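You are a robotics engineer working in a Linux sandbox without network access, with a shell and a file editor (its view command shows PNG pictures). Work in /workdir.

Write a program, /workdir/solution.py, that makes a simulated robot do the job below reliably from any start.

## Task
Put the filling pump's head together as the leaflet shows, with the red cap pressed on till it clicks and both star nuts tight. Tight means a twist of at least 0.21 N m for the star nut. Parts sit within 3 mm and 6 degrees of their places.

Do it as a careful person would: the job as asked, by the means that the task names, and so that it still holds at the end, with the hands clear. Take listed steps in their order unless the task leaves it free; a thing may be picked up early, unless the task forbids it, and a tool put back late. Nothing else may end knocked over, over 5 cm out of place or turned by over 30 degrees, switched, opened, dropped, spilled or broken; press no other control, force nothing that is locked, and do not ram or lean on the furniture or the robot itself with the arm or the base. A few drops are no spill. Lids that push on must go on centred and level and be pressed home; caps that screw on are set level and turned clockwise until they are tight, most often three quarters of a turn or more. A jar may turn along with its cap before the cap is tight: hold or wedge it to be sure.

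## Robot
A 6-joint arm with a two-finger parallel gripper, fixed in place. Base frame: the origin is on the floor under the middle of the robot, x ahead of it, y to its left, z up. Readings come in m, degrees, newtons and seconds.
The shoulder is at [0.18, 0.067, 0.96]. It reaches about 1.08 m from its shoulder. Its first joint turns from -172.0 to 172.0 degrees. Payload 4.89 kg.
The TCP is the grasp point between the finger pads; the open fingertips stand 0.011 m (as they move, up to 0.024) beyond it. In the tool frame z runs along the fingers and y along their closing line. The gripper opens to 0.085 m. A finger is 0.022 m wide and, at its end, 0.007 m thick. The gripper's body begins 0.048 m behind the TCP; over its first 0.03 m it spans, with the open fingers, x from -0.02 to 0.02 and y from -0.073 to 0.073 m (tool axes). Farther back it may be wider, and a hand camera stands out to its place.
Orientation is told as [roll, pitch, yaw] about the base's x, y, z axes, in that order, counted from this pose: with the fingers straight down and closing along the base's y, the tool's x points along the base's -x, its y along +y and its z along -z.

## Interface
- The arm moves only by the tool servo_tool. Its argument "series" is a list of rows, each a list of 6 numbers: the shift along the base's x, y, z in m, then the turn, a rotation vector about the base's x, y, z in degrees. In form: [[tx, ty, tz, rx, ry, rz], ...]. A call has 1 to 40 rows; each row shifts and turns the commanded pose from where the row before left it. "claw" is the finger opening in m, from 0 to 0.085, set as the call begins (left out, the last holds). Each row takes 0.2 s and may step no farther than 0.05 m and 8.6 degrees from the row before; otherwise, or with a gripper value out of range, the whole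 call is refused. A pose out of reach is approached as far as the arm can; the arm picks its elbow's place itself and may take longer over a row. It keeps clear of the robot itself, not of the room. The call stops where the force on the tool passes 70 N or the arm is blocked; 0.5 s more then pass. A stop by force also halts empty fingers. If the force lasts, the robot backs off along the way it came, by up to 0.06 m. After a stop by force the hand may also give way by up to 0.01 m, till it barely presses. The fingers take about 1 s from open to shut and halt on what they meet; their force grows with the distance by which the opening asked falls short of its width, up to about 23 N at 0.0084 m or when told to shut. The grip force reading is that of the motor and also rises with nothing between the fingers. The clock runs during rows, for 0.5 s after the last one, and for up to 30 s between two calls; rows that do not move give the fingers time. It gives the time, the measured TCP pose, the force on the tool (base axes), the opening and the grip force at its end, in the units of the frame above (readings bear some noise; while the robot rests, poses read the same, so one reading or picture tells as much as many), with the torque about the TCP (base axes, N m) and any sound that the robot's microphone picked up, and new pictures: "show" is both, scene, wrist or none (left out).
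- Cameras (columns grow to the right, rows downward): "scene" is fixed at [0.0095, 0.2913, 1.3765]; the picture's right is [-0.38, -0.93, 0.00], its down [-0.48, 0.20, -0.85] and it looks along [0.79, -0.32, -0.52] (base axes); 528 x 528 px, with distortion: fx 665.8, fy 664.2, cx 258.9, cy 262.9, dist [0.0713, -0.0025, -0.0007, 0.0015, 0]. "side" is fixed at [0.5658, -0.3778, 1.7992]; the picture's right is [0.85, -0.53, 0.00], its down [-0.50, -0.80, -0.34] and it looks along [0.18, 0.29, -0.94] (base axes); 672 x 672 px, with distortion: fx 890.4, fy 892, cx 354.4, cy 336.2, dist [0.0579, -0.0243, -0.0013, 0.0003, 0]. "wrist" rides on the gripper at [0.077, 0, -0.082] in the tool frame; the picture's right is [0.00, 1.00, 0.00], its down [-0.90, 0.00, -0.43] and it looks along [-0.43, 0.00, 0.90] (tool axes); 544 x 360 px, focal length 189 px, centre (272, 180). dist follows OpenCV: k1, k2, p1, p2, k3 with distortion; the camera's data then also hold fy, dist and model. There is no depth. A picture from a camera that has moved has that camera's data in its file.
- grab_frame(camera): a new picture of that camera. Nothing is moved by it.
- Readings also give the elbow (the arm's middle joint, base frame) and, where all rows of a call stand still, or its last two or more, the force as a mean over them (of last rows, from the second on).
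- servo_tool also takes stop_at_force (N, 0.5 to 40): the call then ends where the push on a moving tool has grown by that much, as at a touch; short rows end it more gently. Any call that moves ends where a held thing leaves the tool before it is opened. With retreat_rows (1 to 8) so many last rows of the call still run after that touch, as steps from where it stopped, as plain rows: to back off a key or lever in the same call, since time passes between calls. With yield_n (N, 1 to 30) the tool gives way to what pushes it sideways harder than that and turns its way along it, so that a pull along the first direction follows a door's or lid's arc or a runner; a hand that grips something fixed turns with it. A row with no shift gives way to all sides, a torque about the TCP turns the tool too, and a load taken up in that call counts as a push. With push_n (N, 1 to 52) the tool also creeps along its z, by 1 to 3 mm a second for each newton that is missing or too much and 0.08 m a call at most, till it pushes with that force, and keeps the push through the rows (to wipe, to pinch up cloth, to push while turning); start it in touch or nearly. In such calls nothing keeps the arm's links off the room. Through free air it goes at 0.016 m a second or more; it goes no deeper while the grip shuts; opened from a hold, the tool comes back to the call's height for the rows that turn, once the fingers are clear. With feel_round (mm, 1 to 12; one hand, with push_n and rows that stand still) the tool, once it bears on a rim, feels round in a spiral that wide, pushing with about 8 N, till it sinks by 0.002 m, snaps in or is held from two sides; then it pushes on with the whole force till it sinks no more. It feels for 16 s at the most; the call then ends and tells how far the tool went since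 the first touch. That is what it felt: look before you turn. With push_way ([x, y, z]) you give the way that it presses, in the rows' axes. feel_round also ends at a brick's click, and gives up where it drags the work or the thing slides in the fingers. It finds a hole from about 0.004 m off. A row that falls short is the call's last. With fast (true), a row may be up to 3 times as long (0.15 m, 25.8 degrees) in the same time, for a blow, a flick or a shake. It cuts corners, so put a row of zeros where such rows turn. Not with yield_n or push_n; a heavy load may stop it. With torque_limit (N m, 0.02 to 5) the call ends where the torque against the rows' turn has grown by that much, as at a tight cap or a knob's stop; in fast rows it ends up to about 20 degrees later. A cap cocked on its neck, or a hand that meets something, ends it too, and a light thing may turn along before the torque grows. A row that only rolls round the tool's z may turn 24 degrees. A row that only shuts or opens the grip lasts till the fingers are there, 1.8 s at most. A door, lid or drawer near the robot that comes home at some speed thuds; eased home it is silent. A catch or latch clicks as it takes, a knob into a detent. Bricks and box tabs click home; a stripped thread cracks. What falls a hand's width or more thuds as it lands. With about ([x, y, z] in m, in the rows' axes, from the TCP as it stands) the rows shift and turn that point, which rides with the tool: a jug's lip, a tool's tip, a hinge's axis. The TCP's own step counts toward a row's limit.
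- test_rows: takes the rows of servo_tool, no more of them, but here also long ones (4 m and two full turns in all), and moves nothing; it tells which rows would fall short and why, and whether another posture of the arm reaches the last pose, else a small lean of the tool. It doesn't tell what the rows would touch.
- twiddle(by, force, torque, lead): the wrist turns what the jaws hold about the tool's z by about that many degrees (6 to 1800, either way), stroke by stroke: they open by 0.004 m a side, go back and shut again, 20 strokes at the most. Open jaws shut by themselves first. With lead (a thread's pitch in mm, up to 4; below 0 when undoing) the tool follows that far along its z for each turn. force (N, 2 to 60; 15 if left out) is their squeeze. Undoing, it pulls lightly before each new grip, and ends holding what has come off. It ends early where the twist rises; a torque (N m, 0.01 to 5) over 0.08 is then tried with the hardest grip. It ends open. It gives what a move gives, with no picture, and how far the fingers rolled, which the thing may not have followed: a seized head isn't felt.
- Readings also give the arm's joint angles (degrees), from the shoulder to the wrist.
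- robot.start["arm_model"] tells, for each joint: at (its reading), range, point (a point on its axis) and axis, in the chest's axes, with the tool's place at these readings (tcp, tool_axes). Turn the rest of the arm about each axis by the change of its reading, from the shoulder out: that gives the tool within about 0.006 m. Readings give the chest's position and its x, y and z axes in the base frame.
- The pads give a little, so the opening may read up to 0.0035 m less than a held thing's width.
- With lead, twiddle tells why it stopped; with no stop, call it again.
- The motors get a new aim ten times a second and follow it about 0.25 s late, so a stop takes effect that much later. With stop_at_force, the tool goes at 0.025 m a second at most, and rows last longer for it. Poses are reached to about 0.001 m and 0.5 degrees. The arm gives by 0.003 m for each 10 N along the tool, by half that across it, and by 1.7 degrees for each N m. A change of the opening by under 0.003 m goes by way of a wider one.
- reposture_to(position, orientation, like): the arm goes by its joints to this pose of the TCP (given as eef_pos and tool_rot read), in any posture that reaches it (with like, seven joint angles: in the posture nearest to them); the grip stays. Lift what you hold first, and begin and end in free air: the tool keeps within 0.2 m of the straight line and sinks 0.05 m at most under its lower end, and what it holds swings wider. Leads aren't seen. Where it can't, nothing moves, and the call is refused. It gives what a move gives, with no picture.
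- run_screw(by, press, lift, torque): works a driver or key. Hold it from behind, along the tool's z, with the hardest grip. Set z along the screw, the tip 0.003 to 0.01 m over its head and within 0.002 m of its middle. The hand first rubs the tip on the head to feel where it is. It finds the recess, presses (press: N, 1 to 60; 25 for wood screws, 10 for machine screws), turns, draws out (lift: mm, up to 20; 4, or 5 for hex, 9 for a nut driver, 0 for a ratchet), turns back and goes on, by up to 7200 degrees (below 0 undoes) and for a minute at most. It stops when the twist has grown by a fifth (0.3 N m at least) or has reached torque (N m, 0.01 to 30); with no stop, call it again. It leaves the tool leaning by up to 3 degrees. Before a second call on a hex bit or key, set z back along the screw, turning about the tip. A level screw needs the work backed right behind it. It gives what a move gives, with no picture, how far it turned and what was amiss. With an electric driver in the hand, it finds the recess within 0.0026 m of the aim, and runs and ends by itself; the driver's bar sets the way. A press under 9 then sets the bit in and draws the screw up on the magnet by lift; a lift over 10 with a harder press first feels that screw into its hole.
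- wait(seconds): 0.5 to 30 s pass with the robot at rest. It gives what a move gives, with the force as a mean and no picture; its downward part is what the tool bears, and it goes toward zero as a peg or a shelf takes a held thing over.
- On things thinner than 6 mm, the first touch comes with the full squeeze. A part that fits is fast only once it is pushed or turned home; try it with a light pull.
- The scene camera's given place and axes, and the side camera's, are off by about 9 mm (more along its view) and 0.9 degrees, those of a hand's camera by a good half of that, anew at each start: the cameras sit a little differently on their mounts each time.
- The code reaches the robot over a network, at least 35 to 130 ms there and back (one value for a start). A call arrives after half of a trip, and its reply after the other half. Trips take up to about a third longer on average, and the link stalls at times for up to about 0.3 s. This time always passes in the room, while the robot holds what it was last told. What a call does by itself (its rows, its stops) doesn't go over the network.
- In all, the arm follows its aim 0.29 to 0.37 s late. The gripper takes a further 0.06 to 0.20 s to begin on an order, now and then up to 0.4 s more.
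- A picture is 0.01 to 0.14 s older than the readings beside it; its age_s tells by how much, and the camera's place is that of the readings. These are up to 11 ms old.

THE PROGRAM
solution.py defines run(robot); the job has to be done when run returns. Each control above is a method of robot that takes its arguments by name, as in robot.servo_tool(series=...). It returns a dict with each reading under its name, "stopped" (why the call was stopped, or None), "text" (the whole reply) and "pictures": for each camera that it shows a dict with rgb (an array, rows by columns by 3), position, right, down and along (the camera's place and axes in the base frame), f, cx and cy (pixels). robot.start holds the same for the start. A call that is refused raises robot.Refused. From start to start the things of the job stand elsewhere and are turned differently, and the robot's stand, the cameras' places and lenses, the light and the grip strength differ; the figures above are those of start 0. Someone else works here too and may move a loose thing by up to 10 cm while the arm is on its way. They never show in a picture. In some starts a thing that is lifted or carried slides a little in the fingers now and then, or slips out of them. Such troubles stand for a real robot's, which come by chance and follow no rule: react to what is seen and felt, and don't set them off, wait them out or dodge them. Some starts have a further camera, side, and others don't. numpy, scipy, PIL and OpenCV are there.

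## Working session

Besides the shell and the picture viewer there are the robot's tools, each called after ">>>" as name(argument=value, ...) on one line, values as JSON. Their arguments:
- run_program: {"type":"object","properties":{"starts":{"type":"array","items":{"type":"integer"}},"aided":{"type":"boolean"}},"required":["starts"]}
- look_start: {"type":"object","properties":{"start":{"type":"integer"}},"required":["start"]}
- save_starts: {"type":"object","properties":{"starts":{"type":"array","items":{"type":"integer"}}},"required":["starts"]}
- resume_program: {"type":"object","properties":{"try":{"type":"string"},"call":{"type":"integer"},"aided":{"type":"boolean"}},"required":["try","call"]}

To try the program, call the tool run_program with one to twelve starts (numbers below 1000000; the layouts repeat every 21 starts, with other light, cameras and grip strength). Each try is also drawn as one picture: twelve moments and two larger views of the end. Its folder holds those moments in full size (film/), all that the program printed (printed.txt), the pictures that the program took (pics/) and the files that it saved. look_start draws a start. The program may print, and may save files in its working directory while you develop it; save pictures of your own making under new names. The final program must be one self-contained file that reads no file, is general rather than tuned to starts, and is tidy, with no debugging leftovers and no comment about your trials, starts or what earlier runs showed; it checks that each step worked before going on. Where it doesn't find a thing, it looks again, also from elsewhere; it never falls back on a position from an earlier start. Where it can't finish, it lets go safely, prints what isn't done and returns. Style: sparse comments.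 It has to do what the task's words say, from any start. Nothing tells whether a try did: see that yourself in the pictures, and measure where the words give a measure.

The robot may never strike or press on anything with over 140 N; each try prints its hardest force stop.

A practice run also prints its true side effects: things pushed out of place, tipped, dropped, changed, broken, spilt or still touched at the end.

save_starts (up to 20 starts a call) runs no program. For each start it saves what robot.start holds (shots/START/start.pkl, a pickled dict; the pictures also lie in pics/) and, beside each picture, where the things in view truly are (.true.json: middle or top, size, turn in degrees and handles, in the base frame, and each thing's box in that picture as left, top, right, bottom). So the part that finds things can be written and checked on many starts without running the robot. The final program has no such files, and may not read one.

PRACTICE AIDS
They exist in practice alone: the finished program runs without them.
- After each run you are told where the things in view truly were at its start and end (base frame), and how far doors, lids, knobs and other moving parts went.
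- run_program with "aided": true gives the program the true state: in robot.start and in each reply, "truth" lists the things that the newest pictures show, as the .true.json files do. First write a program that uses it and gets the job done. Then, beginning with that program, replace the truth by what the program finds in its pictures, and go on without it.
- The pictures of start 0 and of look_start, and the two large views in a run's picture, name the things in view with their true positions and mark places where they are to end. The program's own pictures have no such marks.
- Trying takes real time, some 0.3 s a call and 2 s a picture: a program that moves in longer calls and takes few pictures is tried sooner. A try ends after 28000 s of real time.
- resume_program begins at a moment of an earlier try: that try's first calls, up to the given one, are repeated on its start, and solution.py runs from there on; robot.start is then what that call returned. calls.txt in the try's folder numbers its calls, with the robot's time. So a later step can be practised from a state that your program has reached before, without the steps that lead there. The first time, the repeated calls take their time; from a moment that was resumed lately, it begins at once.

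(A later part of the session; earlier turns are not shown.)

View /workdir/v.png

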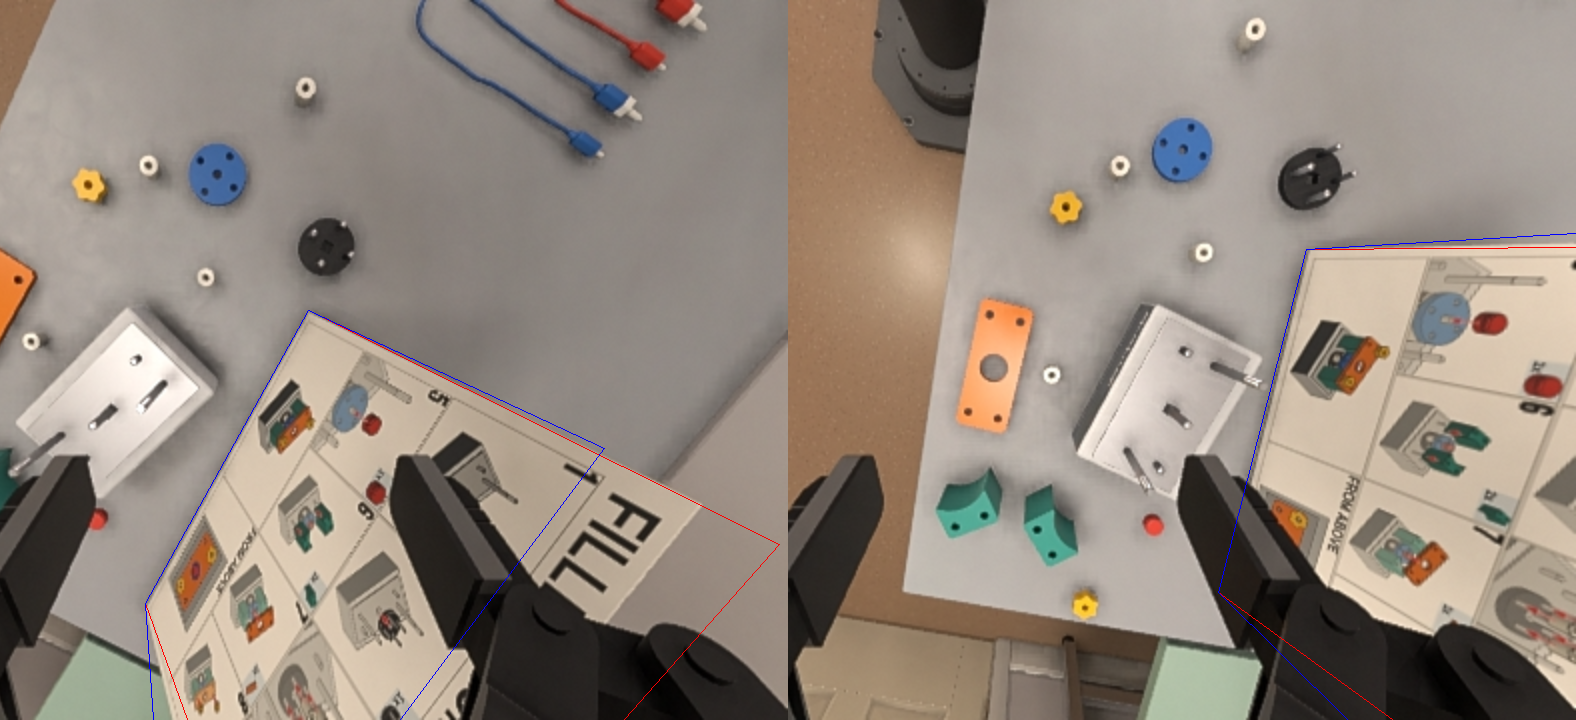

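```bash
cd /workdir && ls -la . src dev && cat src/1_geom.py
```

```text
.:
total 16072
drwxr-xr-x  8 agent agent    4096 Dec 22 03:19 .
drwxr-xr-x 22 root  root     4096 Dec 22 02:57 ..
drwxr-xr-x  2 agent agent    4096 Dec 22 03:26 dev
-rw-r--r--  1 agent agent     558 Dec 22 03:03 m.py
-rw-r--r--  1 agent agent 6819709 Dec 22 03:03 m_scene.png
-rw-r--r--  1 agent agent 6237415 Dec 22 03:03 m_side.png
drwxr-xr-x  2 agent agent    4096 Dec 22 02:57 pics
drwxr-xr-x 17 agent agent    4096 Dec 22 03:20 runs
drwxr-xr-x 34 agent agent    4096 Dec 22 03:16 shots
-rw-r--r--  1 agent agent   18298 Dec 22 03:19 solution.py
drwxr-xr-x  2 agent agent    4096 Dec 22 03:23 src
drwxr-xr-x  3 agent agent    4096 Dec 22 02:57 start0
-rw-r--r--  1 agent agent    1237 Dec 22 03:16 t.py
-rw-r--r--  1 agent agent 1257995 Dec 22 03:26 v.png
-rw-r--r--  1 agent agent 2074783 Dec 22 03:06 v2.png

dev:
total 88
drwxr-xr-x 2 agent agent  4096 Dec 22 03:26 .
drwxr-xr-x 8 agent agent  4096 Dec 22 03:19 ..
-rw-r--r-- 1 agent agent  1262 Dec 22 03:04 base0.py
-rw-r--r-- 1 agent agent  1271 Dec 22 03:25 c1.py
-rw-r--r-- 1 agent agent  3060 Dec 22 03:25 c2.py
-rw-r--r-- 1 agent agent   542 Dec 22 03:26 c3.py
-rw-r--r-- 1 agent agent 27095 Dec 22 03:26 cal.pkl
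-rw-r--r-- 1 agent agent  2353 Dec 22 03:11 g1.py
-rw-r--r-- 1 agent agent  1689 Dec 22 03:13 g2.pkl
-rw-r--r-- 1 agent agent  8555 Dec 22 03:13 g2.py
-rw-r--r-- 1 agent agent  1232 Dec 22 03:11 geo.py
-rw-r--r-- 1 agent agent   200 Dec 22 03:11 k2.npy
-rw-r--r-- 1 agent agent   200 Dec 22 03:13 k2b.npy
-rw-r--r-- 1 agent agent  1776 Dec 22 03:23 lib.py

src:
total 44
drwxr-xr-x 2 agent agent  4096 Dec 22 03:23 .
drwxr-xr-x 8 agent agent  4096 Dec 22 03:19 ..
-rw-r--r-- 1 agent agent 12078 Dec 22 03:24 1_geom.py
-rw-r--r-- 1 agent agent 12695 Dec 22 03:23 2_vision.py
-rw-r--r-- 1 agent agent  4367 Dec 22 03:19 3_arm.py
"""Assembles the filling pump's head in the leaflet's order.

The hand camera is calibrated on the kit itself. Parts are found by fitting their
edge models to its pictures: on the bench, in the fingers and once they are seated.
"""
import cv2
import numpy as np
from scipy.spatial.transform import Rotation

MM = 1e-3
UP = np.array([0.0, 0.0, 1.0])


class Trouble(Exception):
    """A step that could not be done."""


# ---------------------------------------------------------------- poses

def pose(at=(0, 0, 0), yaw=0.0, pitch=0.0, roll=0.0):
    T = np.eye(4)
    T[:3, :3] = Rotation.from_euler('ZYX', [yaw, pitch, roll], degrees=True).as_matrix()
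    T[:3, 3] = at
    return T


def shifted(T, by):
    T = T.copy()
    T[:3, 3] += by
    return T


def apply(T, points):
    return np.asarray(points) @ T[:3, :3].T + T[:3, 3]


inv = np.linalg.inv


def norm(v):
    return np.linalg.norm(v, axis=-1)


def unit(v):
    return v / (norm(v)[..., None] + 1e-12)


def wrap(angle, period=360.0):
    return (angle + period / 2) % period - period / 2


def heading(T):
    """Turn about the vertical, read from the y axis so that a pitch does not change it."""
    return np.degrees(np.arctan2(-T[0, 1], T[1, 1]))


def lean(T):
    return np.degrees(np.arccos(np.clip(T[2, 2], -1, 1)))


def turn_between(A, B):
    return Rotation.from_matrix(B[:3, :3] @ A[:3, :3].T).as_rotvec(degrees=True)


FINGERS_DOWN = np.diag([-1.0, 1.0, -1.0, 1.0])


def tool_pose(at, yaw, tilt=0.0):
    """Fingers down; a positive tilt swings the tips away from the camera's side."""
    return pose(at, yaw, -tilt) @ FINGERS_DOWN


# ---------------------------------------------------------------- shapes of the kit (mm)

def circle(radius, x=0.0, y=0.0):
    n = int(np.clip(radius * 3, 16, 64))
    a = np.arange(n) * 2 * np.pi / n
    r = radius / np.cos(np.pi / n) ** 0.67
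    return np.c_[x + r * np.cos(a), y + r * np.sin(a)]


def polygon(corners, step=2.5):
    corners = np.array(corners, float)
    return np.vstack([np.linspace(a, b, max(1, round(norm(b - a) / step)), endpoint=False)
                      for a, b in zip(corners, np.roll(corners, -1, 0))])


def box(x, y, cut=0.0, step=2.5):
    half = [(x, cut - y), (x, y - cut), (x - cut, y), (cut - x, y)] if cut else [(x, -y), (x, y)]
    return polygon(half + [(-a, -b) for a, b in half], step)


BRIGHT = np.full(3, 1 / 3)
DARK = -BRIGHT


class Prism:
    """An upright extrusion.

    The picture's colour, weighted by `signal`, falls across its outline from inside to outside.
    `edges` tells what is looked for: t and b the skylines of top and bottom, v those of the
    wall, T and B the whole rim of the top or bottom face.
    """
    CELL, BORDER = 0.5 * MM, 12 * MM

    def __init__(self, outline, z0, z1, signal=DARK, edges='', rounding=0.0, solid=True, weight=1.0):
        self.outline = outline * MM
        self.z0, self.z1, self.rounding = z0 * MM, z1 * MM, rounding * MM
        self.signal, self.edges, self.solid, self.weight = np.array(signal), edges, solid, weight
        after = np.roll(self.outline, -1, 0)
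        self.mid = (self.outline + after) / 2
        self.tangent = unit(after - self.outline)
        self.normal = np.c_[self.tangent[:, 1], -self.tangent[:, 0]]
        self.centre = (self.outline.min(0) + self.outline.max(0)) / 2
        self.radius = norm(self.outline - self.centre).max()
        if solid:
            self.low = self.outline.min(0) - self.BORDER
            size = np.ceil((np.ptp(self.outline, axis=0) + 2 * self.BORDER) / self.CELL).astype(int)
            inside = np.zeros(size[::-1], np.uint8)
            cv2.fillPoly(inside, [np.round((self.outline - self.low) / self.CELL * 16).astype(np.int32)], 1, shift=4)
            self.field = self.CELL * (cv2.distanceTransform(1 - inside, cv2.DIST_L2, 5)
                                      - cv2.distanceTransform(inside, cv2.DIST_L2, 5) + inside)

    def flat_distance(self, xy):
        cell = (xy - self.low) / self.CELL
        near = np.clip(cell, 0, np.array(self.field.shape[::-1]) - 1)
        i = np.round(near).astype(int)
        return self.field[i[..., 1], i[..., 0]] + norm(cell - near) * self.CELL

    def distance(self, points):
        side = self.flat_distance(points[..., :2])
        end = np.maximum(self.z0 - points[..., 2], points[..., 2] - self.z1)
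        return np.where((side > 0) & (end > 0), np.hypot(side, end), np.maximum(side, end))

    def hides(self, points, eye, margin):
        ray = eye - points
        rise = np.where(abs(ray[:, 2]) < 1e-6, 1e-6, ray[:, 2])
        ends = np.sort((np.array([self.z0, self.z1]) - points[:, 2:]) / rise[:, None], axis=1)
        run = (ray[:, :2] ** 2).sum(1) + 1e-9
        nearest = ((self.centre - points[:, :2]) * ray[:, :2]).sum(1) / run
        span = (self.radius + MM) / np.sqrt(run)
        t0 = np.maximum(np.maximum(ends[:, 0], nearest - span), 1.5 * MM / norm(ray))
        t1 = np.minimum(np.minimum(ends[:, 1], nearest + span), 1.0)
        hit = np.nonzero(t1 > t0)[0]
        hidden = np.zeros(len(points), bool)
        t = t0[hit, None] + (t1 - t0)[hit, None] * np.linspace(0, 1, 9)
        hidden[hit] = (self.flat_distance(points[hit, None, :2] + t[..., None] * ray[hit, None, :2]) < margin).any(1)
        return hidden

    def visible_edges(self, eye):
        """Rows of point, tangent and outward direction for the edges that show from `eye`."""
        rows = [np.zeros((0, 9))]
        away = ((self.mid - eye[:2]) * self.normal).sum(1)
        for z, up, skyline, rim in ((self.z1, 1, 't', 'T'), (self.z0, -1, 'b', 'B')):
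            above = up * (eye[2] - z)
            if rim in self.edges and above > 0:
                use = np.ones(len(away), bool)
            elif skyline in self.edges:
                use = away * np.sign(above) > 0.03 * abs(above)
            else:
                continue
            slope = np.arctan2(abs(above), abs(away[use]))
            inward, sunk = self.rounding * (1 - np.sin(slope)), self.rounding * (1 - np.cos(slope))
            zero = np.zeros(use.sum())
            out = np.c_[self.normal[use], zero] if above > 0 else np.c_[zero, zero, zero + up]
            rows.append(np.c_[self.mid[use] - self.normal[use] * inward[:, None], z - up * sunk,
                              self.tangent[use], zero, out])
        if 'v' in self.edges:
            heights = np.linspace(self.z0, self.z1, 2 + max(2, int((self.z1 - self.z0) / (2 * MM))))[1:-1]
            for i in np.nonzero((away > 0) != np.roll(away > 0, 1))[0]:
                out = self.normal[i] + self.normal[i - 1]
                rows.append(np.array([[*self.outline[i], z, 0, 0, 1, *out, 0] for z in heights]))
        return np.vstack(rows)


class Kind:
    """One sort of thing. Its origin is in its underside; `symmetry` is the turn that leaves it as it was."""

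    def __init__(self, name, prisms, symmetry, count=1, hue=None):
        self.name, self.prisms, self.symmetry, self.count, self.hue = name, prisms, symmetry, count, hue
        self.solids = [p for p in prisms if p.solid]
        self.hull = np.vstack([np.c_[p.outline, np.full(len(p.outline), z)]
                               for p in self.solids for z in (p.z0, p.z1)])
        self.middle = (self.hull.min(0) + self.hull.max(0)) / 2
        self.radius = norm(self.hull - self.middle).max()
        self.height = self.hull[:, 2].max()

    def distance(self, points):
        return np.min([p.distance(points) for p in self.solids], axis=0)


def hole(radius, x, y, z0, z1, signal):
    return Prism(circle(radius, x, y), z0, z1, -np.array(signal), 'TB', solid=False)


PLATE, SQUARE_TOP, DOWEL_TOP, SHAFT_TOP, STUD_TOP = 62.0, 73.0, 78.0, 110.0, 142.0
STUDS = [(-56.0, 17.0), (56.0, -17.0)]
PINS = [(21.0, 0.0), (0.0, 21.0), (-21.0, 0.0), (0.0, -21.0)]
ROTOR_BASE, PIN_TOP = 9.5, 38.0


def shoe_outline():
    a = np.linspace(1, -1, 24, endpoint=False) * np.arcsin(29 / 40)
    arc = np.c_[40 * np.cos(a) - 56, 40 * np.sin(a)]
    corners = [(arc[0, 0], -29), (9.5, -29), (12, -26.5), (12, 26.5), (9.5, 29), (arc[0, 0], 29)]
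    rim = polygon(corners)
    return np.vstack([rim[:np.argmin(norm(rim - corners[-1]))], arc])


def star_outline():
    a = np.arange(48) * np.pi / 24
    return (14.3 + 1.5 * np.cos(6 * a))[:, None] * np.c_[np.cos(a), np.sin(a)]


DRIVE = Kind('pump drive', [
    Prism(box(85, 60, 2, 4), 0, 60, BRIGHT, 't', rounding=6, weight=0.3),
    Prism(box(78, 46), 59, PLATE),
    Prism(box(5, 5, step=1.5), PLATE, SQUARE_TOP, DARK, 'bv'),
    Prism(circle(3.95), SQUARE_TOP, SHAFT_TOP, DARK, 'v'),
    *[Prism(circle(3.9, x, y), PLATE, 122, DARK, 'bv') for x, y in STUDS],
    *[Prism(circle(3.9, x, y), 122, STUD_TOP, DARK, 'v', weight=0.3) for x, y in STUDS],
    *[Prism(circle(3.95, x, -y), PLATE, DOWEL_TOP, DARK, 'bv') for x, y in STUDS]], 180)
ROTOR = Kind('rotor', [
    Prism(circle(29), 0, ROTOR_BASE, DARK, 'tbv'),
    *[Prism(circle(2.9, x, y), ROTOR_BASE, PIN_TOP, DARK, 'v') for x, y in PINS]], 90)
ROLLER = Kind('roller', [
    Prism(circle(9), 0, 20, BRIGHT, 'TB'), hole(3.5, 0, 0, 0, 20, BRIGHT)], 0, count=4)
DISC = Kind('rotor disc', [
    Prism(circle(29), 0, 8.5, (-1, 0, .3), 'tbv'), hole(4.8, 0, 0, 0, 8.5, (0, .2, .8)),
    *[hole(3.85, x, y, 0, 8.5, (0, .2, .8)) for x, y in PINS]], 90, hue=(200, 235))
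CAP = Kind('red cap', [Prism(circle(11), 0, 13.5, (.3, -.5, -.5), 'tbv', rounding=1.5)], 0, hue=(-15, 13))
SHOE = Kind('track shoe', [
    Prism(shoe_outline(), 0, 55.5, (-1, .3, 0), 'tbv'),
    *[hole(4.8, 0, y, 0, 55.5, (0, .6, .4)) for y in (-17, 17)]], 360, count=2, hue=(150, 185))
GUARD = Kind('guard', [
    Prism(box(72, 28.7, 5), 0, 10, (.3, 0, -1), 'tbv'), hole(16, 0, 0, 0, 10, (.8, .2, 0)),
    *[hole(4.85, x, s * y, 0, 10, (.8, .2, 0)) for x, y in STUDS for s in (-1, 1)]], 180, hue=(14, 37))
NUT = Kind('star nut', [
    Prism(star_outline(), 5.5, 17.2, (.3, 0, -1), 'tb'), Prism(circle(8), 0, 5.5),
    hole(4.4, 0, 0, 0, 17.2, (.6, .4, 0))], 60, count=2, hue=(38, 64))
PARTS = [ROTOR, ROLLER, DISC, CAP, SHOE, GUARD, NUT]


class Thing:
    def __init__(self, kind, T):
        self.kind, self.T, self.score = kind, T, 0.0

    @property
    def middle(self):
        return apply(self.T, self.kind.middle)

    def distance(self, points):
        return self.kind.distance(apply(inv(self.T), points))


# ---------------------------------------------------------------- shape of the hand

def tip_reach(opening):
    """How far the fingertips stand beyond the TCP."""
    return np.sqrt(0.0571 ** 2 - (opening / 2 - 0.0049) ** 2) - 0.0325


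def finger_boxes(opening):
    h, tip = opening / 2, tip_reach(opening)
    right = [((-0.011, h, tip - 0.0375), (0.011, h + 0.0075, tip)),
             ((-0.011, h + 0.007, tip - 0.0375), (0.011, h + 0.014, tip - 0.017)),
             ((-0.0135, h + 0.002, tip - 0.062), (0.0135, h + 0.03, tip - 0.036)),
             ((-0.02, min(h, 0.012), -0.09), (0.02, max(h + 0.031, 0.066), -0.048)),
             ((-0.02, h + 0.002, -0.05), (0.02, h + 0.024, tip - 0.044))]
    return right + [((a[0], -b[1], a[2]), (b[0], -a[1], b[2])) for a, b in right]


BODY_BOXES = [((-0.02, -0.03, -0.08), (0.02, 0.03, -0.05)), ((-0.04, -0.04, -0.2), (0.04, 0.04, -0.078)),
              ((-0.06, -0.022, -0.14), (-0.04, 0.022, -0.082)), ((0.04, -0.008, -0.13), (0.07, 0.008, -0.1)),
              ((0.06, -0.018, -0.118), (0.106, 0.018, -0.074))]


def box_skin(low, high, step):
    axes = [np.linspace(a, b, max(2, int(np.ceil((b - a) / step)) + 1)) for a, b in zip(low, high)]
    grid = np.stack(np.meshgrid(*axes), -1).reshape(-1, 3)
    return grid[(np.isclose(grid, low) | np.isclose(grid, high)).any(1)]


def hand_points(opening):
    """Points on the hand's skin, in the tool frame, each with the extra room that it needs."""
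    boxes = finger_boxes(opening)
    pads = np.vstack([box_skin(*b, 0.004) for b in boxes[0::5]])
    rest = np.vstack([box_skin(*b, 0.009) for i, b in enumerate(boxes + BODY_BOXES) if i not in (0, 5)])
    return np.vstack([pads, rest]), np.r_[np.zeros(len(pads)), np.full(len(rest), 0.002)]
```

```bash
cd /workdir && cat src/2_vision.py
```

```text
# ---------------------------------------------------------------- pictures

def rigid(twist):
    T = np.eye(4)
    T[:3, :3] = Rotation.from_rotvec(twist[3:6]).as_matrix()
    T[:3, 3] = twist[:3]
    return T


class Lens:
    """How the hand camera differs from its data: shift, turn, focal length and centre."""
    SPREAD = np.r_[[4 * MM] * 3, [0.008] * 3, 0.3, 0.5, 0.5]

    def __init__(self):
        self.error = np.zeros(9)
        self.mount = np.eye(4)

    def adjust(self, step):
        self.error = self.error + step
        self.mount = rigid(self.error)


class View:
    def __init__(self, picture, lens=None, tool=None, opening=0.085):
        self.lens, self.tool, self.opening = lens or Lens(), tool, opening
        self.rgb = np.ascontiguousarray(picture['rgb'], np.uint8)
        self.size = np.array(self.rgb.shape[1::-1])
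        self.given = pose(picture['position'])
        self.given[:3, :3] = Rotation.from_matrix(np.c_[picture['right'], picture['down'], picture['along']]).as_matrix()
        self.given_f, self.given_centre = picture['f'], np.array([picture['cx'], picture['cy']]) - 0.5
        self.mask_fingers()

    @property
    def T(self):
        return self.given @ self.lens.mount

    @property
    def eye(self):
        return self.T[:3, 3]

    @property
    def f(self):
        return self.given_f + self.lens.error[6]

    @property
    def centre(self):
        return self.given_centre + self.lens.error[7:9]

    def local(self, points):
        T = self.T
        return (np.asarray(points) - T[:3, 3]) @ T[:3, :3]

    def project(self, points):
        q = self.local(points)
        return self.centre + self.f * q[..., :2] / np.maximum(q[..., 2:], 1e-3)

    def on_level(self, pixels, z):
        flat = (np.asarray(pixels, float) - self.centre) / self.f
        ray = np.concatenate([flat, np.ones_like(flat[..., :1])], -1) @ self.T[:3, :3].T
        return self.eye + ray * (z - self.eye[2]) / np.minimum(ray[..., 2:], -1e-3)

    def mask_fingers(self):
        self.blocked = np.ones(self.rgb.shape[:2], np.uint8)
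        self.blocked[3:-3, 3:-3] = 0
        if self.tool is not None:
            for low, high in finger_boxes(self.opening) + BODY_BOXES[:1]:
                corners = self.project(apply(self.tool, box_skin(low, high, 1.0)))
                hull = cv2.convexHull(np.clip(corners, -5000, 5000).round().astype(np.int32))
                cv2.fillConvexPoly(self.blocked, hull, 1)
            self.blocked = cv2.dilate(self.blocked, np.ones((3, 3), np.uint8))

    def shows(self, points):
        i = np.clip(self.project(points), 0, self.size - 1).round().astype(int)
        return self.blocked[i[..., 1], i[..., 0]] == 0

    def sample(self, pixels, image=None):
        pixels = np.clip(pixels, -10, 2000).astype(np.float32)
        image = self.rgb.astype(np.float32) / 255 if image is None else image
        return cv2.remap(image, pixels[..., 0], pixels[..., 1], cv2.INTER_CUBIC, borderMode=cv2.BORDER_REPLICATE)

    def hue_mask(self, kind):
        hsv = cv2.cvtColor(self.rgb, cv2.COLOR_RGB2HSV_FULL).astype(float)
        low, high = kind.hue
        fits = abs(wrap(hsv[..., 0] * 360 / 256 - (low + high) / 2)) <= (high - low) / 2
        return (fits & (hsv[..., 1] > (135 if low < 38 else 100)) & (hsv[..., 2] > 45)).astype(np.uint8)


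class Sight:
    """A thing's edges as one view should show them."""

    def __init__(self, view, thing, others=()):
        self.view, self.thing = view, thing
        eye = apply(inv(thing.T), view.eye)
        rows, signal, weight = [], [], []
        for prism in thing.kind.prisms:
            found = prism.visible_edges(eye)
            for solid in thing.kind.solids:
                if solid is not prism:
                    found = found[~solid.hides(found[:, :3], eye, 0.0)]
            rows.append(found)
            signal.append(np.tile(prism.signal, (len(found), 1)))
            weight.append(np.full(len(found), prism.weight))
        rows = np.vstack(rows)
        points = apply(thing.T, rows[:, :3])
        seen = view.shows(points)
        ray = view.eye - thing.middle
        for other in others:
            t = np.clip((other.middle - thing.middle) @ ray / (ray @ ray), 0, 1)
            if other is not thing and norm(thing.middle + t * ray - other.middle) < other.kind.radius + thing.kind.radius:
                back = inv(other.T)
                for solid in other.kind.solids:
                    seen &= ~solid.hides(apply(back, points), apply(back, view.eye), 0.3 * MM)
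        self.share = seen.mean() if len(seen) else 0.0
        self.points, self.signal, self.weight = rows[seen, :3], np.vstack(signal)[seen], np.concatenate(weight)[seen]
        self.pixels = view.project(points[seen])
        along, out = (view.project(apply(thing.T, self.points + 1e-4 * rows[seen, i:i + 3])) - self.pixels for i in (3, 6))
        self.normals = unit(np.c_[along[:, 1], -along[:, 0]])
        self.normals *= np.where((self.normals * out).sum(1) < 0, -1, 1)[:, None]
        self.found, self.strength = self.pixels, np.zeros(len(self.pixels))

    def measure(self, reach):
        """Finds each edge within `reach` pixels along its normal."""
        if len(self.pixels):
            steps = np.arange(-round(reach * 4) - 3, round(reach * 4) + 4) / 4
            profile = self.view.sample(self.pixels[:, None] + self.normals[:, None] * steps[:, None])
            fall = ((profile[:, :-6] - profile[:, 6:]) * self.signal[:, None]).sum(2)
            fall /= profile.mean((1, 2))[:, None] + 0.15
            steps, rows = steps[3:-3], np.arange(len(fall))
            best = (fall * np.exp(-0.5 * (steps / reach) ** 2)).argmax(1)
            for _ in range(2):
                best = np.clip(best, 1, len(steps) - 2)
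                a, b, c = (fall[rows, best + i] for i in (-1, 0, 1))
                peak, best = best, best + np.where(b >= np.maximum(a, c), 0, np.where(c > a, 1, -1))
            offset = steps[peak] + 0.25 * np.clip((a - c) / (2 * (a - 2 * b + c) - 1e-9), -1, 1)
            self.found = self.pixels + self.normals * offset[:, None]
            self.strength = np.clip((b - 0.015) / 0.09, 0, 1) * (best == peak)
        return self

    def residuals(self):
        return ((self.view.project(apply(self.thing.T, self.points)) - self.found) * self.normals).sum(1)

    def jacobians(self):
        """Residuals against a shift and turn of the thing (base axes), and against the lens error."""
        points = apply(self.thing.T, self.points)
        q = self.view.local(points)
        radial = (self.normals * q[:, :2]).sum(1) / q[:, 2]
        g = np.c_[self.normals, -radial] * (self.view.f / q[:, 2:])
        world = g @ self.view.T[:3, :3].T
        return np.c_[world, np.cross(points - self.thing.T[:3, 3], world)], np.c_[-g, np.cross(g, q), radial, self.normals]

    def trust(self, residuals, scale):
        return self.weight * self.strength / (1 + (residuals / scale) ** 2)

    def support(self):
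        return (self.weight * self.strength * np.exp(-(self.residuals() / 0.8) ** 2)).sum()

    def best_shift(self, reach):
        """The pixel shift at which the edges match best, and how well they do."""
        if len(self.pixels) < 8:
            return 0.0, np.zeros(2)
        keep = slice(None, None, 1 + len(self.pixels) // 160)
        low = np.floor(self.pixels.min(0)).astype(int) - reach - 3
        width, height = np.ceil(self.pixels.max(0)).astype(int) + reach + 4 - low
        patch = cv2.getRectSubPix(self.view.rgb, (int(width), int(height)),
                                  (low[0] + (width - 1) / 2, low[1] + (height - 1) / 2)).astype(np.float32) / 255
        patch = cv2.GaussianBlur(patch, (0, 0), 0.7)
        level = cv2.blur(patch.mean(2), (5, 5))[..., None] + 0.15
        down, right = (g / level for g in np.gradient(patch, axis=(0, 1)))
        total = np.zeros((2 * reach + 1, 2 * reach + 1))
        for (x, y), n, signal, weight in zip((self.pixels[keep] - low).round().astype(int), self.normals[keep],
                                             self.signal[keep], self.weight[keep]):
            window = np.s_[y - reach:y + reach + 1, x - reach:x + reach + 1]
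            total += weight * np.clip(-(right[window] * n[0] + down[window] * n[1]) @ signal / 0.08, -0.3, 1)
        y, x = np.unravel_index(total.argmax(), total.shape)
        return total.max() / self.weight[keep].sum(), np.array([x, y]) - reach


# ---------------------------------------------------------------- fitting

LEVEL = np.r_[20 * MM, 20 * MM, 0.02 * MM, 1e-4, 1e-4, 1.0]
EDGE_NOISE = 0.6


def nudge(thing, step):
    thing.T = shifted(thing.T, step[:3])
    thing.T[:3, :3] = Rotation.from_rotvec(step[3:6]).as_matrix() @ thing.T[:3, :3]


def rate(views, thing, others=()):
    sights = [s.measure(1.5) for s in (Sight(v, thing, others) for v in views) if s.share > 0.25]
    return sum(s.support() for s in sights) / max(sum(s.weight.sum() for s in sights), 10)


def fit(views, thing, others=(), spread=LEVEL, axes=np.eye(3), reaches=(3, 2, 1.5)):
    """Moves the thing onto its edges. `spread` is how far it may shift along and turn about `axes`."""
    frame = np.kron(np.eye(2), axes)
    prior = frame @ np.diag(np.asarray(spread) ** -2.0) @ frame.T
    moved = np.zeros(6)
    for reach in reaches:
        sights = [Sight(v, thing, others).measure(reach) for v in views]
        for _ in range(4):
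            H, b = prior.copy(), prior @ moved
            for s in sights:
                r, J = s.residuals(), s.jacobians()[0]
                w = s.trust(r, 0.25 * reach) / EDGE_NOISE ** 2
                H += J.T @ (J * w[:, None])
                b += J.T @ (w * r)
            step = -np.linalg.solve(H, b)
            nudge(thing, step)
            moved += step
    thing.score = rate(views, thing, others)
    return thing


def turned(T, kind, angle):
    """The pose turned about the vertical through the thing's middle."""
    middle = apply(T, kind.middle)
    return pose(middle, angle) @ pose(-middle) @ T


def search(view, kind, T, others=(), radius=8 * MM, angles=None):
    """The best match of a thing near a pose, shifted level and turned about the vertical."""
    if angles is None:
        count = int(np.ceil(kind.symmetry / min(12, 0.25 / kind.radius)))
        angles = np.arange(count) * kind.symmetry / count if count else [0.0]
    middle = apply(T, kind.middle)
    reach = int(np.clip(radius * view.f / norm(view.eye - middle), 3, 30))
    trials = []
    for angle in angles:
        thing = Thing(kind, turned(T, kind, angle))
        score, shift = Sight(view, thing, others).best_shift(reach)
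        thing.T = shifted(thing.T, view.on_level(view.project(middle) + shift, middle[2]) - middle)
        trials.append((score, thing))
    trials.sort(key=lambda trial: -trial[0])
    return max((fit([view], thing, others) for _, thing in trials[:2]), key=lambda thing: thing.score)


def calibrate(views, things, lens):
    """Adjusts the lens, the things' places and the bench's height together; returns the rise of the bench."""
    rise = 0.0
    for reach in (0, 3, 2, 1.5, 1.5):
        sights = []
        for view in views:
            for i, thing in enumerate(things):
                if norm(view.eye - thing.middle) > 0.36 or Sight(view, thing, things).share < 0.5:
                    continue
                others = [t for t in things if t is not thing]
                seen = thing if reach else search(view, thing.kind, thing.T, others, 14 * MM, [0.0])
                sight = Sight(view, seen, others).measure(reach or 2)
                sight.thing = thing
                if reach or seen.score > 0.4:
                    sights.append((i, sight))
        for scale in ([0.25 * reach] * 3 if reach else [8, 4, 2, 1, 0.5]):
            size = 10 + 3 * len(things)
            H = np.diag(np.r_[Lens.SPREAD, 0.02, [0.02, 0.02, 0.5] * len(things)] ** -2.0)
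            b = H @ np.r_[lens.error, np.zeros(size - 9)]
            for i, sight in sights:
                r, (own, camera) = sight.residuals(), sight.jacobians()
                J, w = np.c_[camera, own[:, [2, 0, 1, 5]]], sight.trust(r, scale) / EDGE_NOISE ** 2
                index = np.r_[0:10, 10 + 3 * i:13 + 3 * i]
                H[np.ix_(index, index)] += J.T @ (J * w[:, None])
                b[index] += J.T @ (w * r)
            step = -np.linalg.solve(H, b)
            lens.adjust(step[:9])
            rise += step[9]
            for thing, (x, y, turn) in zip(things, step[10:].reshape(-1, 3)):
                nudge(thing, np.array([x, y, step[9], 0, 0, turn]))
        for view in views:
            view.mask_fingers()
    return rise
```

```bash
cd /workdir && cat src/3_arm.py && cat dev/lib.py && cat dev/c1.py && cat t.py && tail -n 90 solution.py
```

```text
# ---------------------------------------------------------------- arm

STILL = [0.0] * 6


class Arm:
    def __init__(self, robot):
        self.robot = robot
        model, chest = robot.start['arm_model'], np.array(robot.start['chest position'])
        point, across = np.array(model['point']) + chest, np.array(model['axis'][1])
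        tcp, along = np.array(model['tcp']) + chest, np.array(model['tool_axes'])[2]

        def in_plane(a, b):
            return norm(np.cross(a - b, across))

        self.shoulder = np.r_[point[0, :2], point[1, 2]]
        self.side_step = (point[5] - point[0]) @ across
        self.hand_length = (tcp - point[5]) @ along
        self.wrist_step = in_plane(tcp - along * self.hand_length, point[4])
        self.stretch = in_plane(point[3], point[1]) + in_plane(point[4], point[3])
        self.roll_limit = model['range'][-1][1] - 10
        self.sounds = ''
        self.note(robot.start)

    def note(self, reply):
        self.reply = reply
        roll, pitch, yaw = reply['tool_rot']
        self.T = pose(reply['eef_pos'], yaw, pitch, roll) @ FINGERS_DOWN
        self.force = np.array(reply['contact_force'])
        self.torque = np.array(reply['wrist_torque'])
        self.opening = reply['grip_width']
        return reply

    @property
    def at(self):
        return self.T[:3, 3].copy()

    def posture(self, T):
        """Spare reach, base turn, wrist roll and points along the wrist for a pose of the tool."""
        along = T[:3, 2]
        centre = T[:3, 3] - self.hand_length * along
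        offset = centre - self.shoulder
        base = np.arctan2(offset[1], offset[0]) - np.arcsin(min(1, self.side_step / norm(offset[:2])))
        across = np.array([-np.sin(base), np.cos(base), 0])
        ahead = unit(np.cross(along, across))
        bend = centre - self.wrist_step * ahead
        forearm = bend - self.side_step * across
        roll = np.arctan2(np.cross(ahead, -T[:3, 0]) @ along, -ahead @ T[:3, 0])
        links = np.vstack([np.linspace(centre, bend, 4), np.linspace(bend, forearm, 5)[1:]])
        return self.stretch - norm(forearm - self.shoulder), np.degrees(base), np.degrees(roll), links

    def reaches(self, T, spare=0.008):
        room, _, roll, _ = self.posture(T)
        return room > spare and abs(roll) < self.roll_limit

    def azimuth(self, at):
        """The yaw at which the wrist is unrolled over a point."""
        return self.posture(tool_pose(np.r_[at[:2], self.shoulder[2]], 0))[1]

    def line(self, start, goal, step=0.035, turn=8.0):
        """Poses along a straight line; the wrist rolls the way that keeps it within its range."""
        yaws = []
        for T in (start, goal):
            _, base, roll, _ = self.posture(T)
            yaws.append(base - roll + wrap(heading(T) - base + roll))
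        first, last = (pose(yaw=-y) @ T for y, T in zip(yaws, (start, goal)))
        swing, shift = turn_between(first, last), goal[:3, 3] - start[:3, 3]
        n = max(1, int(np.ceil(max(norm(shift) / step, (abs(yaws[1] - yaws[0]) + norm(swing)) / turn))))
        poses = []
        for t in np.arange(1, n + 1) / n:
            T = pose(start[:3, 3] + t * shift, yaws[0] + t * (yaws[1] - yaws[0]))
            T[:3, :3] = T[:3, :3] @ Rotation.from_rotvec(t * swing, degrees=True).as_matrix() @ first[:3, :3]
            poses.append(T)
        return poses

    def servo(self, rows, **options):
        return self.note(self.robot.servo_tool(series=[[float(v) for v in row] for row in rows], **options))

    def follow(self, poses, **options):
        """Runs through the poses; tells whether nothing stopped the arm."""
        chain = [self.T] + list(poses)
        rows = [np.r_[b[:3, 3] - a[:3, 3], turn_between(a, b)] for a, b in zip(chain, chain[1:])] + [STILL]
        for i in range(0, len(rows), 40):
            if self.servo(rows[i:i + 40], **options)['stopped']:
                return False
        return True

    def move(self, *goals, step=0.035, **options):
        poses = [self.T]
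        for goal in goals:
            poses += self.line(poses[-1], goal, step)
        return self.follow(poses[1:], **options)

    def grip(self, opening):
        self.servo([STILL] * 3, claw=float(np.clip(opening, 0, 0.085)))

    def picture(self, camera='wrist'):
        return self.robot.grab_frame(camera=camera)['pictures'][camera]
import pickle,glob,sys,time,json,os
exec(''.join(open(f).read() for f in sorted(glob.glob('/workdir/src/[1-9]*.py'))))
NAMES={'pump drive':DRIVE,'pump rotor':ROTOR,'pump roller':ROLLER,'rotor disc':DISC,'retaining cap':CAP,'track shoe':SHOE,'rotor guard':GUARD,'star nut':NUT}
STARTS=(0,1,3,5,7,10,11,14,17,18,19,20)
def toolT(e):
    r,p,y=e['tool_rot']; return pose(e['eef_pos'],y,p,r)@FINGERS_DOWN
def truth_things(T):
    out=[]
    for t in T:
        if t['name'] in NAMES:
            P=pose([*t['centre'][:2],.74],t['yaw'])
            if t['name']=='track shoe': P=P@pose((.0075,0,0))
            out.append(Thing(NAMES[t['name']],P))
    return out
def load(s):
    o,T=pickle.load(open(f'/workdir/runs/006_start{s}/out.pkl','rb')); lens=Lens()
    V=[View(p,lens,toolT(e),e['grip_width']) for _,p,e in o]
    for v,(t,_,e) in zip(V,o): v.tag=t; v.truth=e.get('truth')
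    return V,T,lens
def draw(v,things,box=None,Z=2,mask=True):
    x,y,w,h=box or (0,0,*v.size); im=v.rgb.copy()
    im=cv2.resize(im[y:y+h,x:x+w],None,fx=Z,fy=Z,interpolation=cv2.INTER_CUBIC)
    if mask:
        m=cv2.resize(v.blocked[y:y+h,x:x+w],None,fx=Z,fy=Z,interpolation=cv2.INTER_NEAREST); im[cv2.morphologyEx(m,cv2.MORPH_GRADIENT,np.ones((2,2)))>0]=(0,255,255)
    for t in things:
        s=Sight(v,t,things).measure(1.5); ok=s.strength*np.exp(-(s.residuals()/.8)**2)>.4
        for a,o in zip(s.pixels,ok): cv2.circle(im,tuple(int(i) for i in ((a-[x,y]+.5)*Z-.5).round()),1,(255,0,255) if o else (0,255,0),-1)
    return im
def save(rows,name='/workdir/v.png'):
    R=[np.hstack(r) for r in rows]; W=max(r.shape[1] for r in R)
    cv2.imwrite(name,np.vstack([np.pad(r,((0,0),(0,W-r.shape[1]),(0,0))) for r in R])[:,:,::-1])
np.set_printoptions(suppress=True,linewidth=200,precision=2)
from lib import *
res={}
for s in STARTS:
    V,T,lens=load(s); th=truth_things(T); t0=time.time(); T0=[t.T.copy() for t in th]
    cal=[v for v in V if v.tag=='cal']
    rise=calibrate(cal,th,lens)
    for v in V: v.mask_fingers()
    d=np.array([(t.T-a)[:2,3] for t,a in zip(th,T0)])*1000
    print(s,'%.1fs'%(time.time()-t0),lens.error[:3]*1000,np.degrees(lens.error[3:6]),lens.error[6:],'rise %.2f'%(rise*1000),'d',np.median(d,0),' '.join('%.2f'%rate(cal,t,th) for t in th))
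    pv=[]
    for v in cal:
        S=[Sight(v,t,th).measure(1.5) for t in th if norm(t.middle-v.eye)<.33]
        J=np.vstack([x.jacobians()[1][:,:6] for x in S]); r=np.concatenate([x.residuals() for x in S]); w=np.concatenate([x.trust(x.residuals(),.5) for x in S])
        st=-np.linalg.solve(J.T@(J*w[:,None]),J.T@(w*r)); X=th[0].middle+[0,0,.02]
        pv.append(np.r_[(apply(v.T@rigid(st)@inv(v.T),X)-X)*1000,np.degrees(v.T[:3,:3]@st[3:])])
    print('     per-view rms',np.sqrt((np.array(pv)**2).mean(0)),'max',abs(np.array(pv)).max(0))
    for t in th: t.T[2,3]=.74
    lens.adjust(np.r_[-rise*(cal[0].T[:3,:3].T@UP),np.zeros(6)])
    res[s]=(lens.error,[(t.kind.name,t.T) for t in th])
    if s==14: save([[draw(V[4],th),draw(V[-1],th)]])
pickle.dump(res,open('cal.pkl','wb'))
    
import json,numpy as np,glob,os
def truth(s):
    T={}
    for c in ('side','scene','wrist'):
        f=f'shots/{s}/pics/000_{c}.true.json'
        if os.path.exists(f):
            for t in json.load(open(f))['things']:
                if 'size' in t and 'line' not in t['name']: T[(t['name'],tuple(t['centre']))]=t
    return list(T.values())
if __name__=='__main__':
  for s in list(range(24))+[42,43,44,100,1000,5001,77777,123456]:
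    T=truth(s); d=[t for t in T if t['name']=='pump drive'][0]
    r=lambda t:np.hypot(t['centre'][0]-.06,t['centre'][1])
    a=np.radians(d['yaw']); R=np.array([[np.cos(a),np.sin(a)],[-np.sin(a),np.cos(a)]])
    P=[t for t in T if t['name'] not in('pump drive','pump leaflet')]
    gap=lambda t:np.linalg.norm(np.maximum(abs(R@(np.array(t['centre'][:2])-d['centre'][:2]))-[.085,.06],0))-t['size'][1]/2
    g=min(P,key=gap); lf=[t for t in T if 'leaf' in t['name']]
    print(s,os.path.exists(f'shots/{s}/pics/000_side.png'),d['centre'][:2],'%.2f'%r(d),[(t['name'].split()[-1],round(float(r(t)),3)) for t in P if r(t)>.9],'gap',g['name'].split()[-1],round(gap(g)*1000),'span',round(max(np.linalg.norm(np.array(t['centre'][:2])-d['centre'][:2]) for t in P),2),[(t['centre'][:2],t['yaw']) for t in lf])
        """Spare reach, base turn, wrist roll and points along the wrist for a pose of the tool."""
        along = T[:3, 2]
        centre = T[:3, 3] - self.hand_length * along
        offset = centre - self.shoulder
        base = np.arctan2(offset[1], offset[0]) - np.arcsin(min(1, self.side_step / norm(offset[:2])))
        across = np.array([-np.sin(base), np.cos(base), 0])
        ahead = unit(np.cross(along, across))
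        bend = centre - self.wrist_step * ahead
        forearm = bend - self.side_step * across
        roll = np.arctan2(np.cross(ahead, -T[:3, 0]) @ along, -ahead @ T[:3, 0])
        links = np.vstack([np.linspace(centre, bend, 4), np.linspace(bend, forearm, 5)[1:]])
        return self.stretch - norm(forearm - self.shoulder), np.degrees(base), np.degrees(roll), links

    def reaches(self, T, spare=0.008):
        room, _, roll, _ = self.posture(T)
        return room > spare and abs(roll) < self.roll_limit

    def azimuth(self, at):
        """The yaw at which the wrist is unrolled over a point."""
        return self.posture(tool_pose(np.r_[at[:2], self.shoulder[2]], 0))[1]

    def line(self, start, goal, step=0.035, turn=8.0):
        """Poses along a straight line; the wrist rolls the way that keeps it within its range."""
        yaws = []
        for T in (start, goal):
            _, base, roll, _ = self.posture(T)
            yaws.append(base - roll + wrap(heading(T) - base + roll))
        first, last = (pose(yaw=-y) @ T for y, T in zip(yaws, (start, goal)))
        swing, shift = turn_between(first, last), goal[:3, 3] - start[:3, 3]
        n = max(1, int(np.ceil(max(norm(shift) / step, (abs(yaws[1] - yaws[0]) + norm(swing)) / turn))))
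        poses = []
        for t in np.arange(1, n + 1) / n:
            T = pose(start[:3, 3] + t * shift, yaws[0] + t * (yaws[1] - yaws[0]))
            T[:3, :3] = T[:3, :3] @ Rotation.from_rotvec(t * swing, degrees=True).as_matrix() @ first[:3, :3]
            poses.append(T)
        return poses

    def servo(self, rows, **options):
        return self.note(self.robot.servo_tool(series=[[float(v) for v in row] for row in rows], **options))

    def follow(self, poses, **options):
        """Runs through the poses; tells whether nothing stopped the arm."""
        chain = [self.T] + list(poses)
        rows = [np.r_[b[:3, 3] - a[:3, 3], turn_between(a, b)] for a, b in zip(chain, chain[1:])] + [STILL]
        for i in range(0, len(rows), 40):
            if self.servo(rows[i:i + 40], **options)['stopped']:
                return False
        return True

    def move(self, *goals, step=0.035, **options):
        poses = [self.T]
        for goal in goals:
            poses += self.line(poses[-1], goal, step)
        return self.follow(poses[1:], **options)

    def grip(self, opening):
        self.servo([STILL] * 3, claw=float(np.clip(opening, 0, 0.085)))

    def picture(self, camera='wrist'):
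        return self.robot.grab_frame(camera=camera)['pictures'][camera]
import pickle
def run(robot):
    arm = Arm(robot); T = robot.start['truth']; out = []
    def look(tag, G):
        while arm.posture(G)[0] < .01:
            G = shifted(G, -0.01 * unit(np.r_[(G[:3,3] - arm.shoulder)[:2], 0]))
        arm.move(G)
        d = robot.grab_frame(camera='wrist'); out.append((tag, d['pictures']['wrist'], {k: v for k, v in arm.reply.items() if k not in ('pictures',)}))
    dr = [t for t in T if t['name'] == 'pump drive'][0]; c = np.array(dr['centre'])
    az = arm.azimuth(c)
    arm.move(shifted(arm.T, (0, 0, 1.08 - arm.at[2])))
    u = np.array([np.cos(np.radians(az)), np.sin(np.radians(az)), 0]); w = np.cross(UP, u); c[2] = 0
    for s in (-1, 1):
        p = c - .08 * u + s * .12 * w + 1.07 * UP
        look('high', tool_pose(p, arm.azimuth(p), -15))
    look('cal', tool_pose(c + .97 * UP, az))
    for dy, z, tilt in ((-75, .92, 0), (-150, .92, 0), (-75, .93, -25), (0, .93, 25), (0, .915, 0), (75, .92, -20), (150, .92, 0)):
        look('cal', tool_pose(c + z * UP, az + dy, tilt))
    for s in (-1, 1):
        p = c - .03 * u + s * .2 * w + 0.97 * UP
        look('side', tool_pose(p, arm.azimuth(p), -10))
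    done = set()
    for t in T:
        if t['name'] in done or t['name'] in ('pump drive', 'pump leaflet') or 'size' not in t or 'line' in t['name']: continue
        p = np.array(t['centre']); top = t['foot_top_z'][1]
        if norm(p[:2] - (.06, 0)) > .89 or norm(p[:2] - c[:2]) < .17: continue
        done.add(t['name']); y = arm.azimuth(p)
        arm.move(shifted(arm.T, (0, 0, .92 - arm.at[2])), tool_pose([*p[:2], .92], y))
        look(t['name'], tool_pose([*p[:2], max(top + .045, .82)], y))
    pickle.dump((out, T), open('out.pkl', 'wb'))
```

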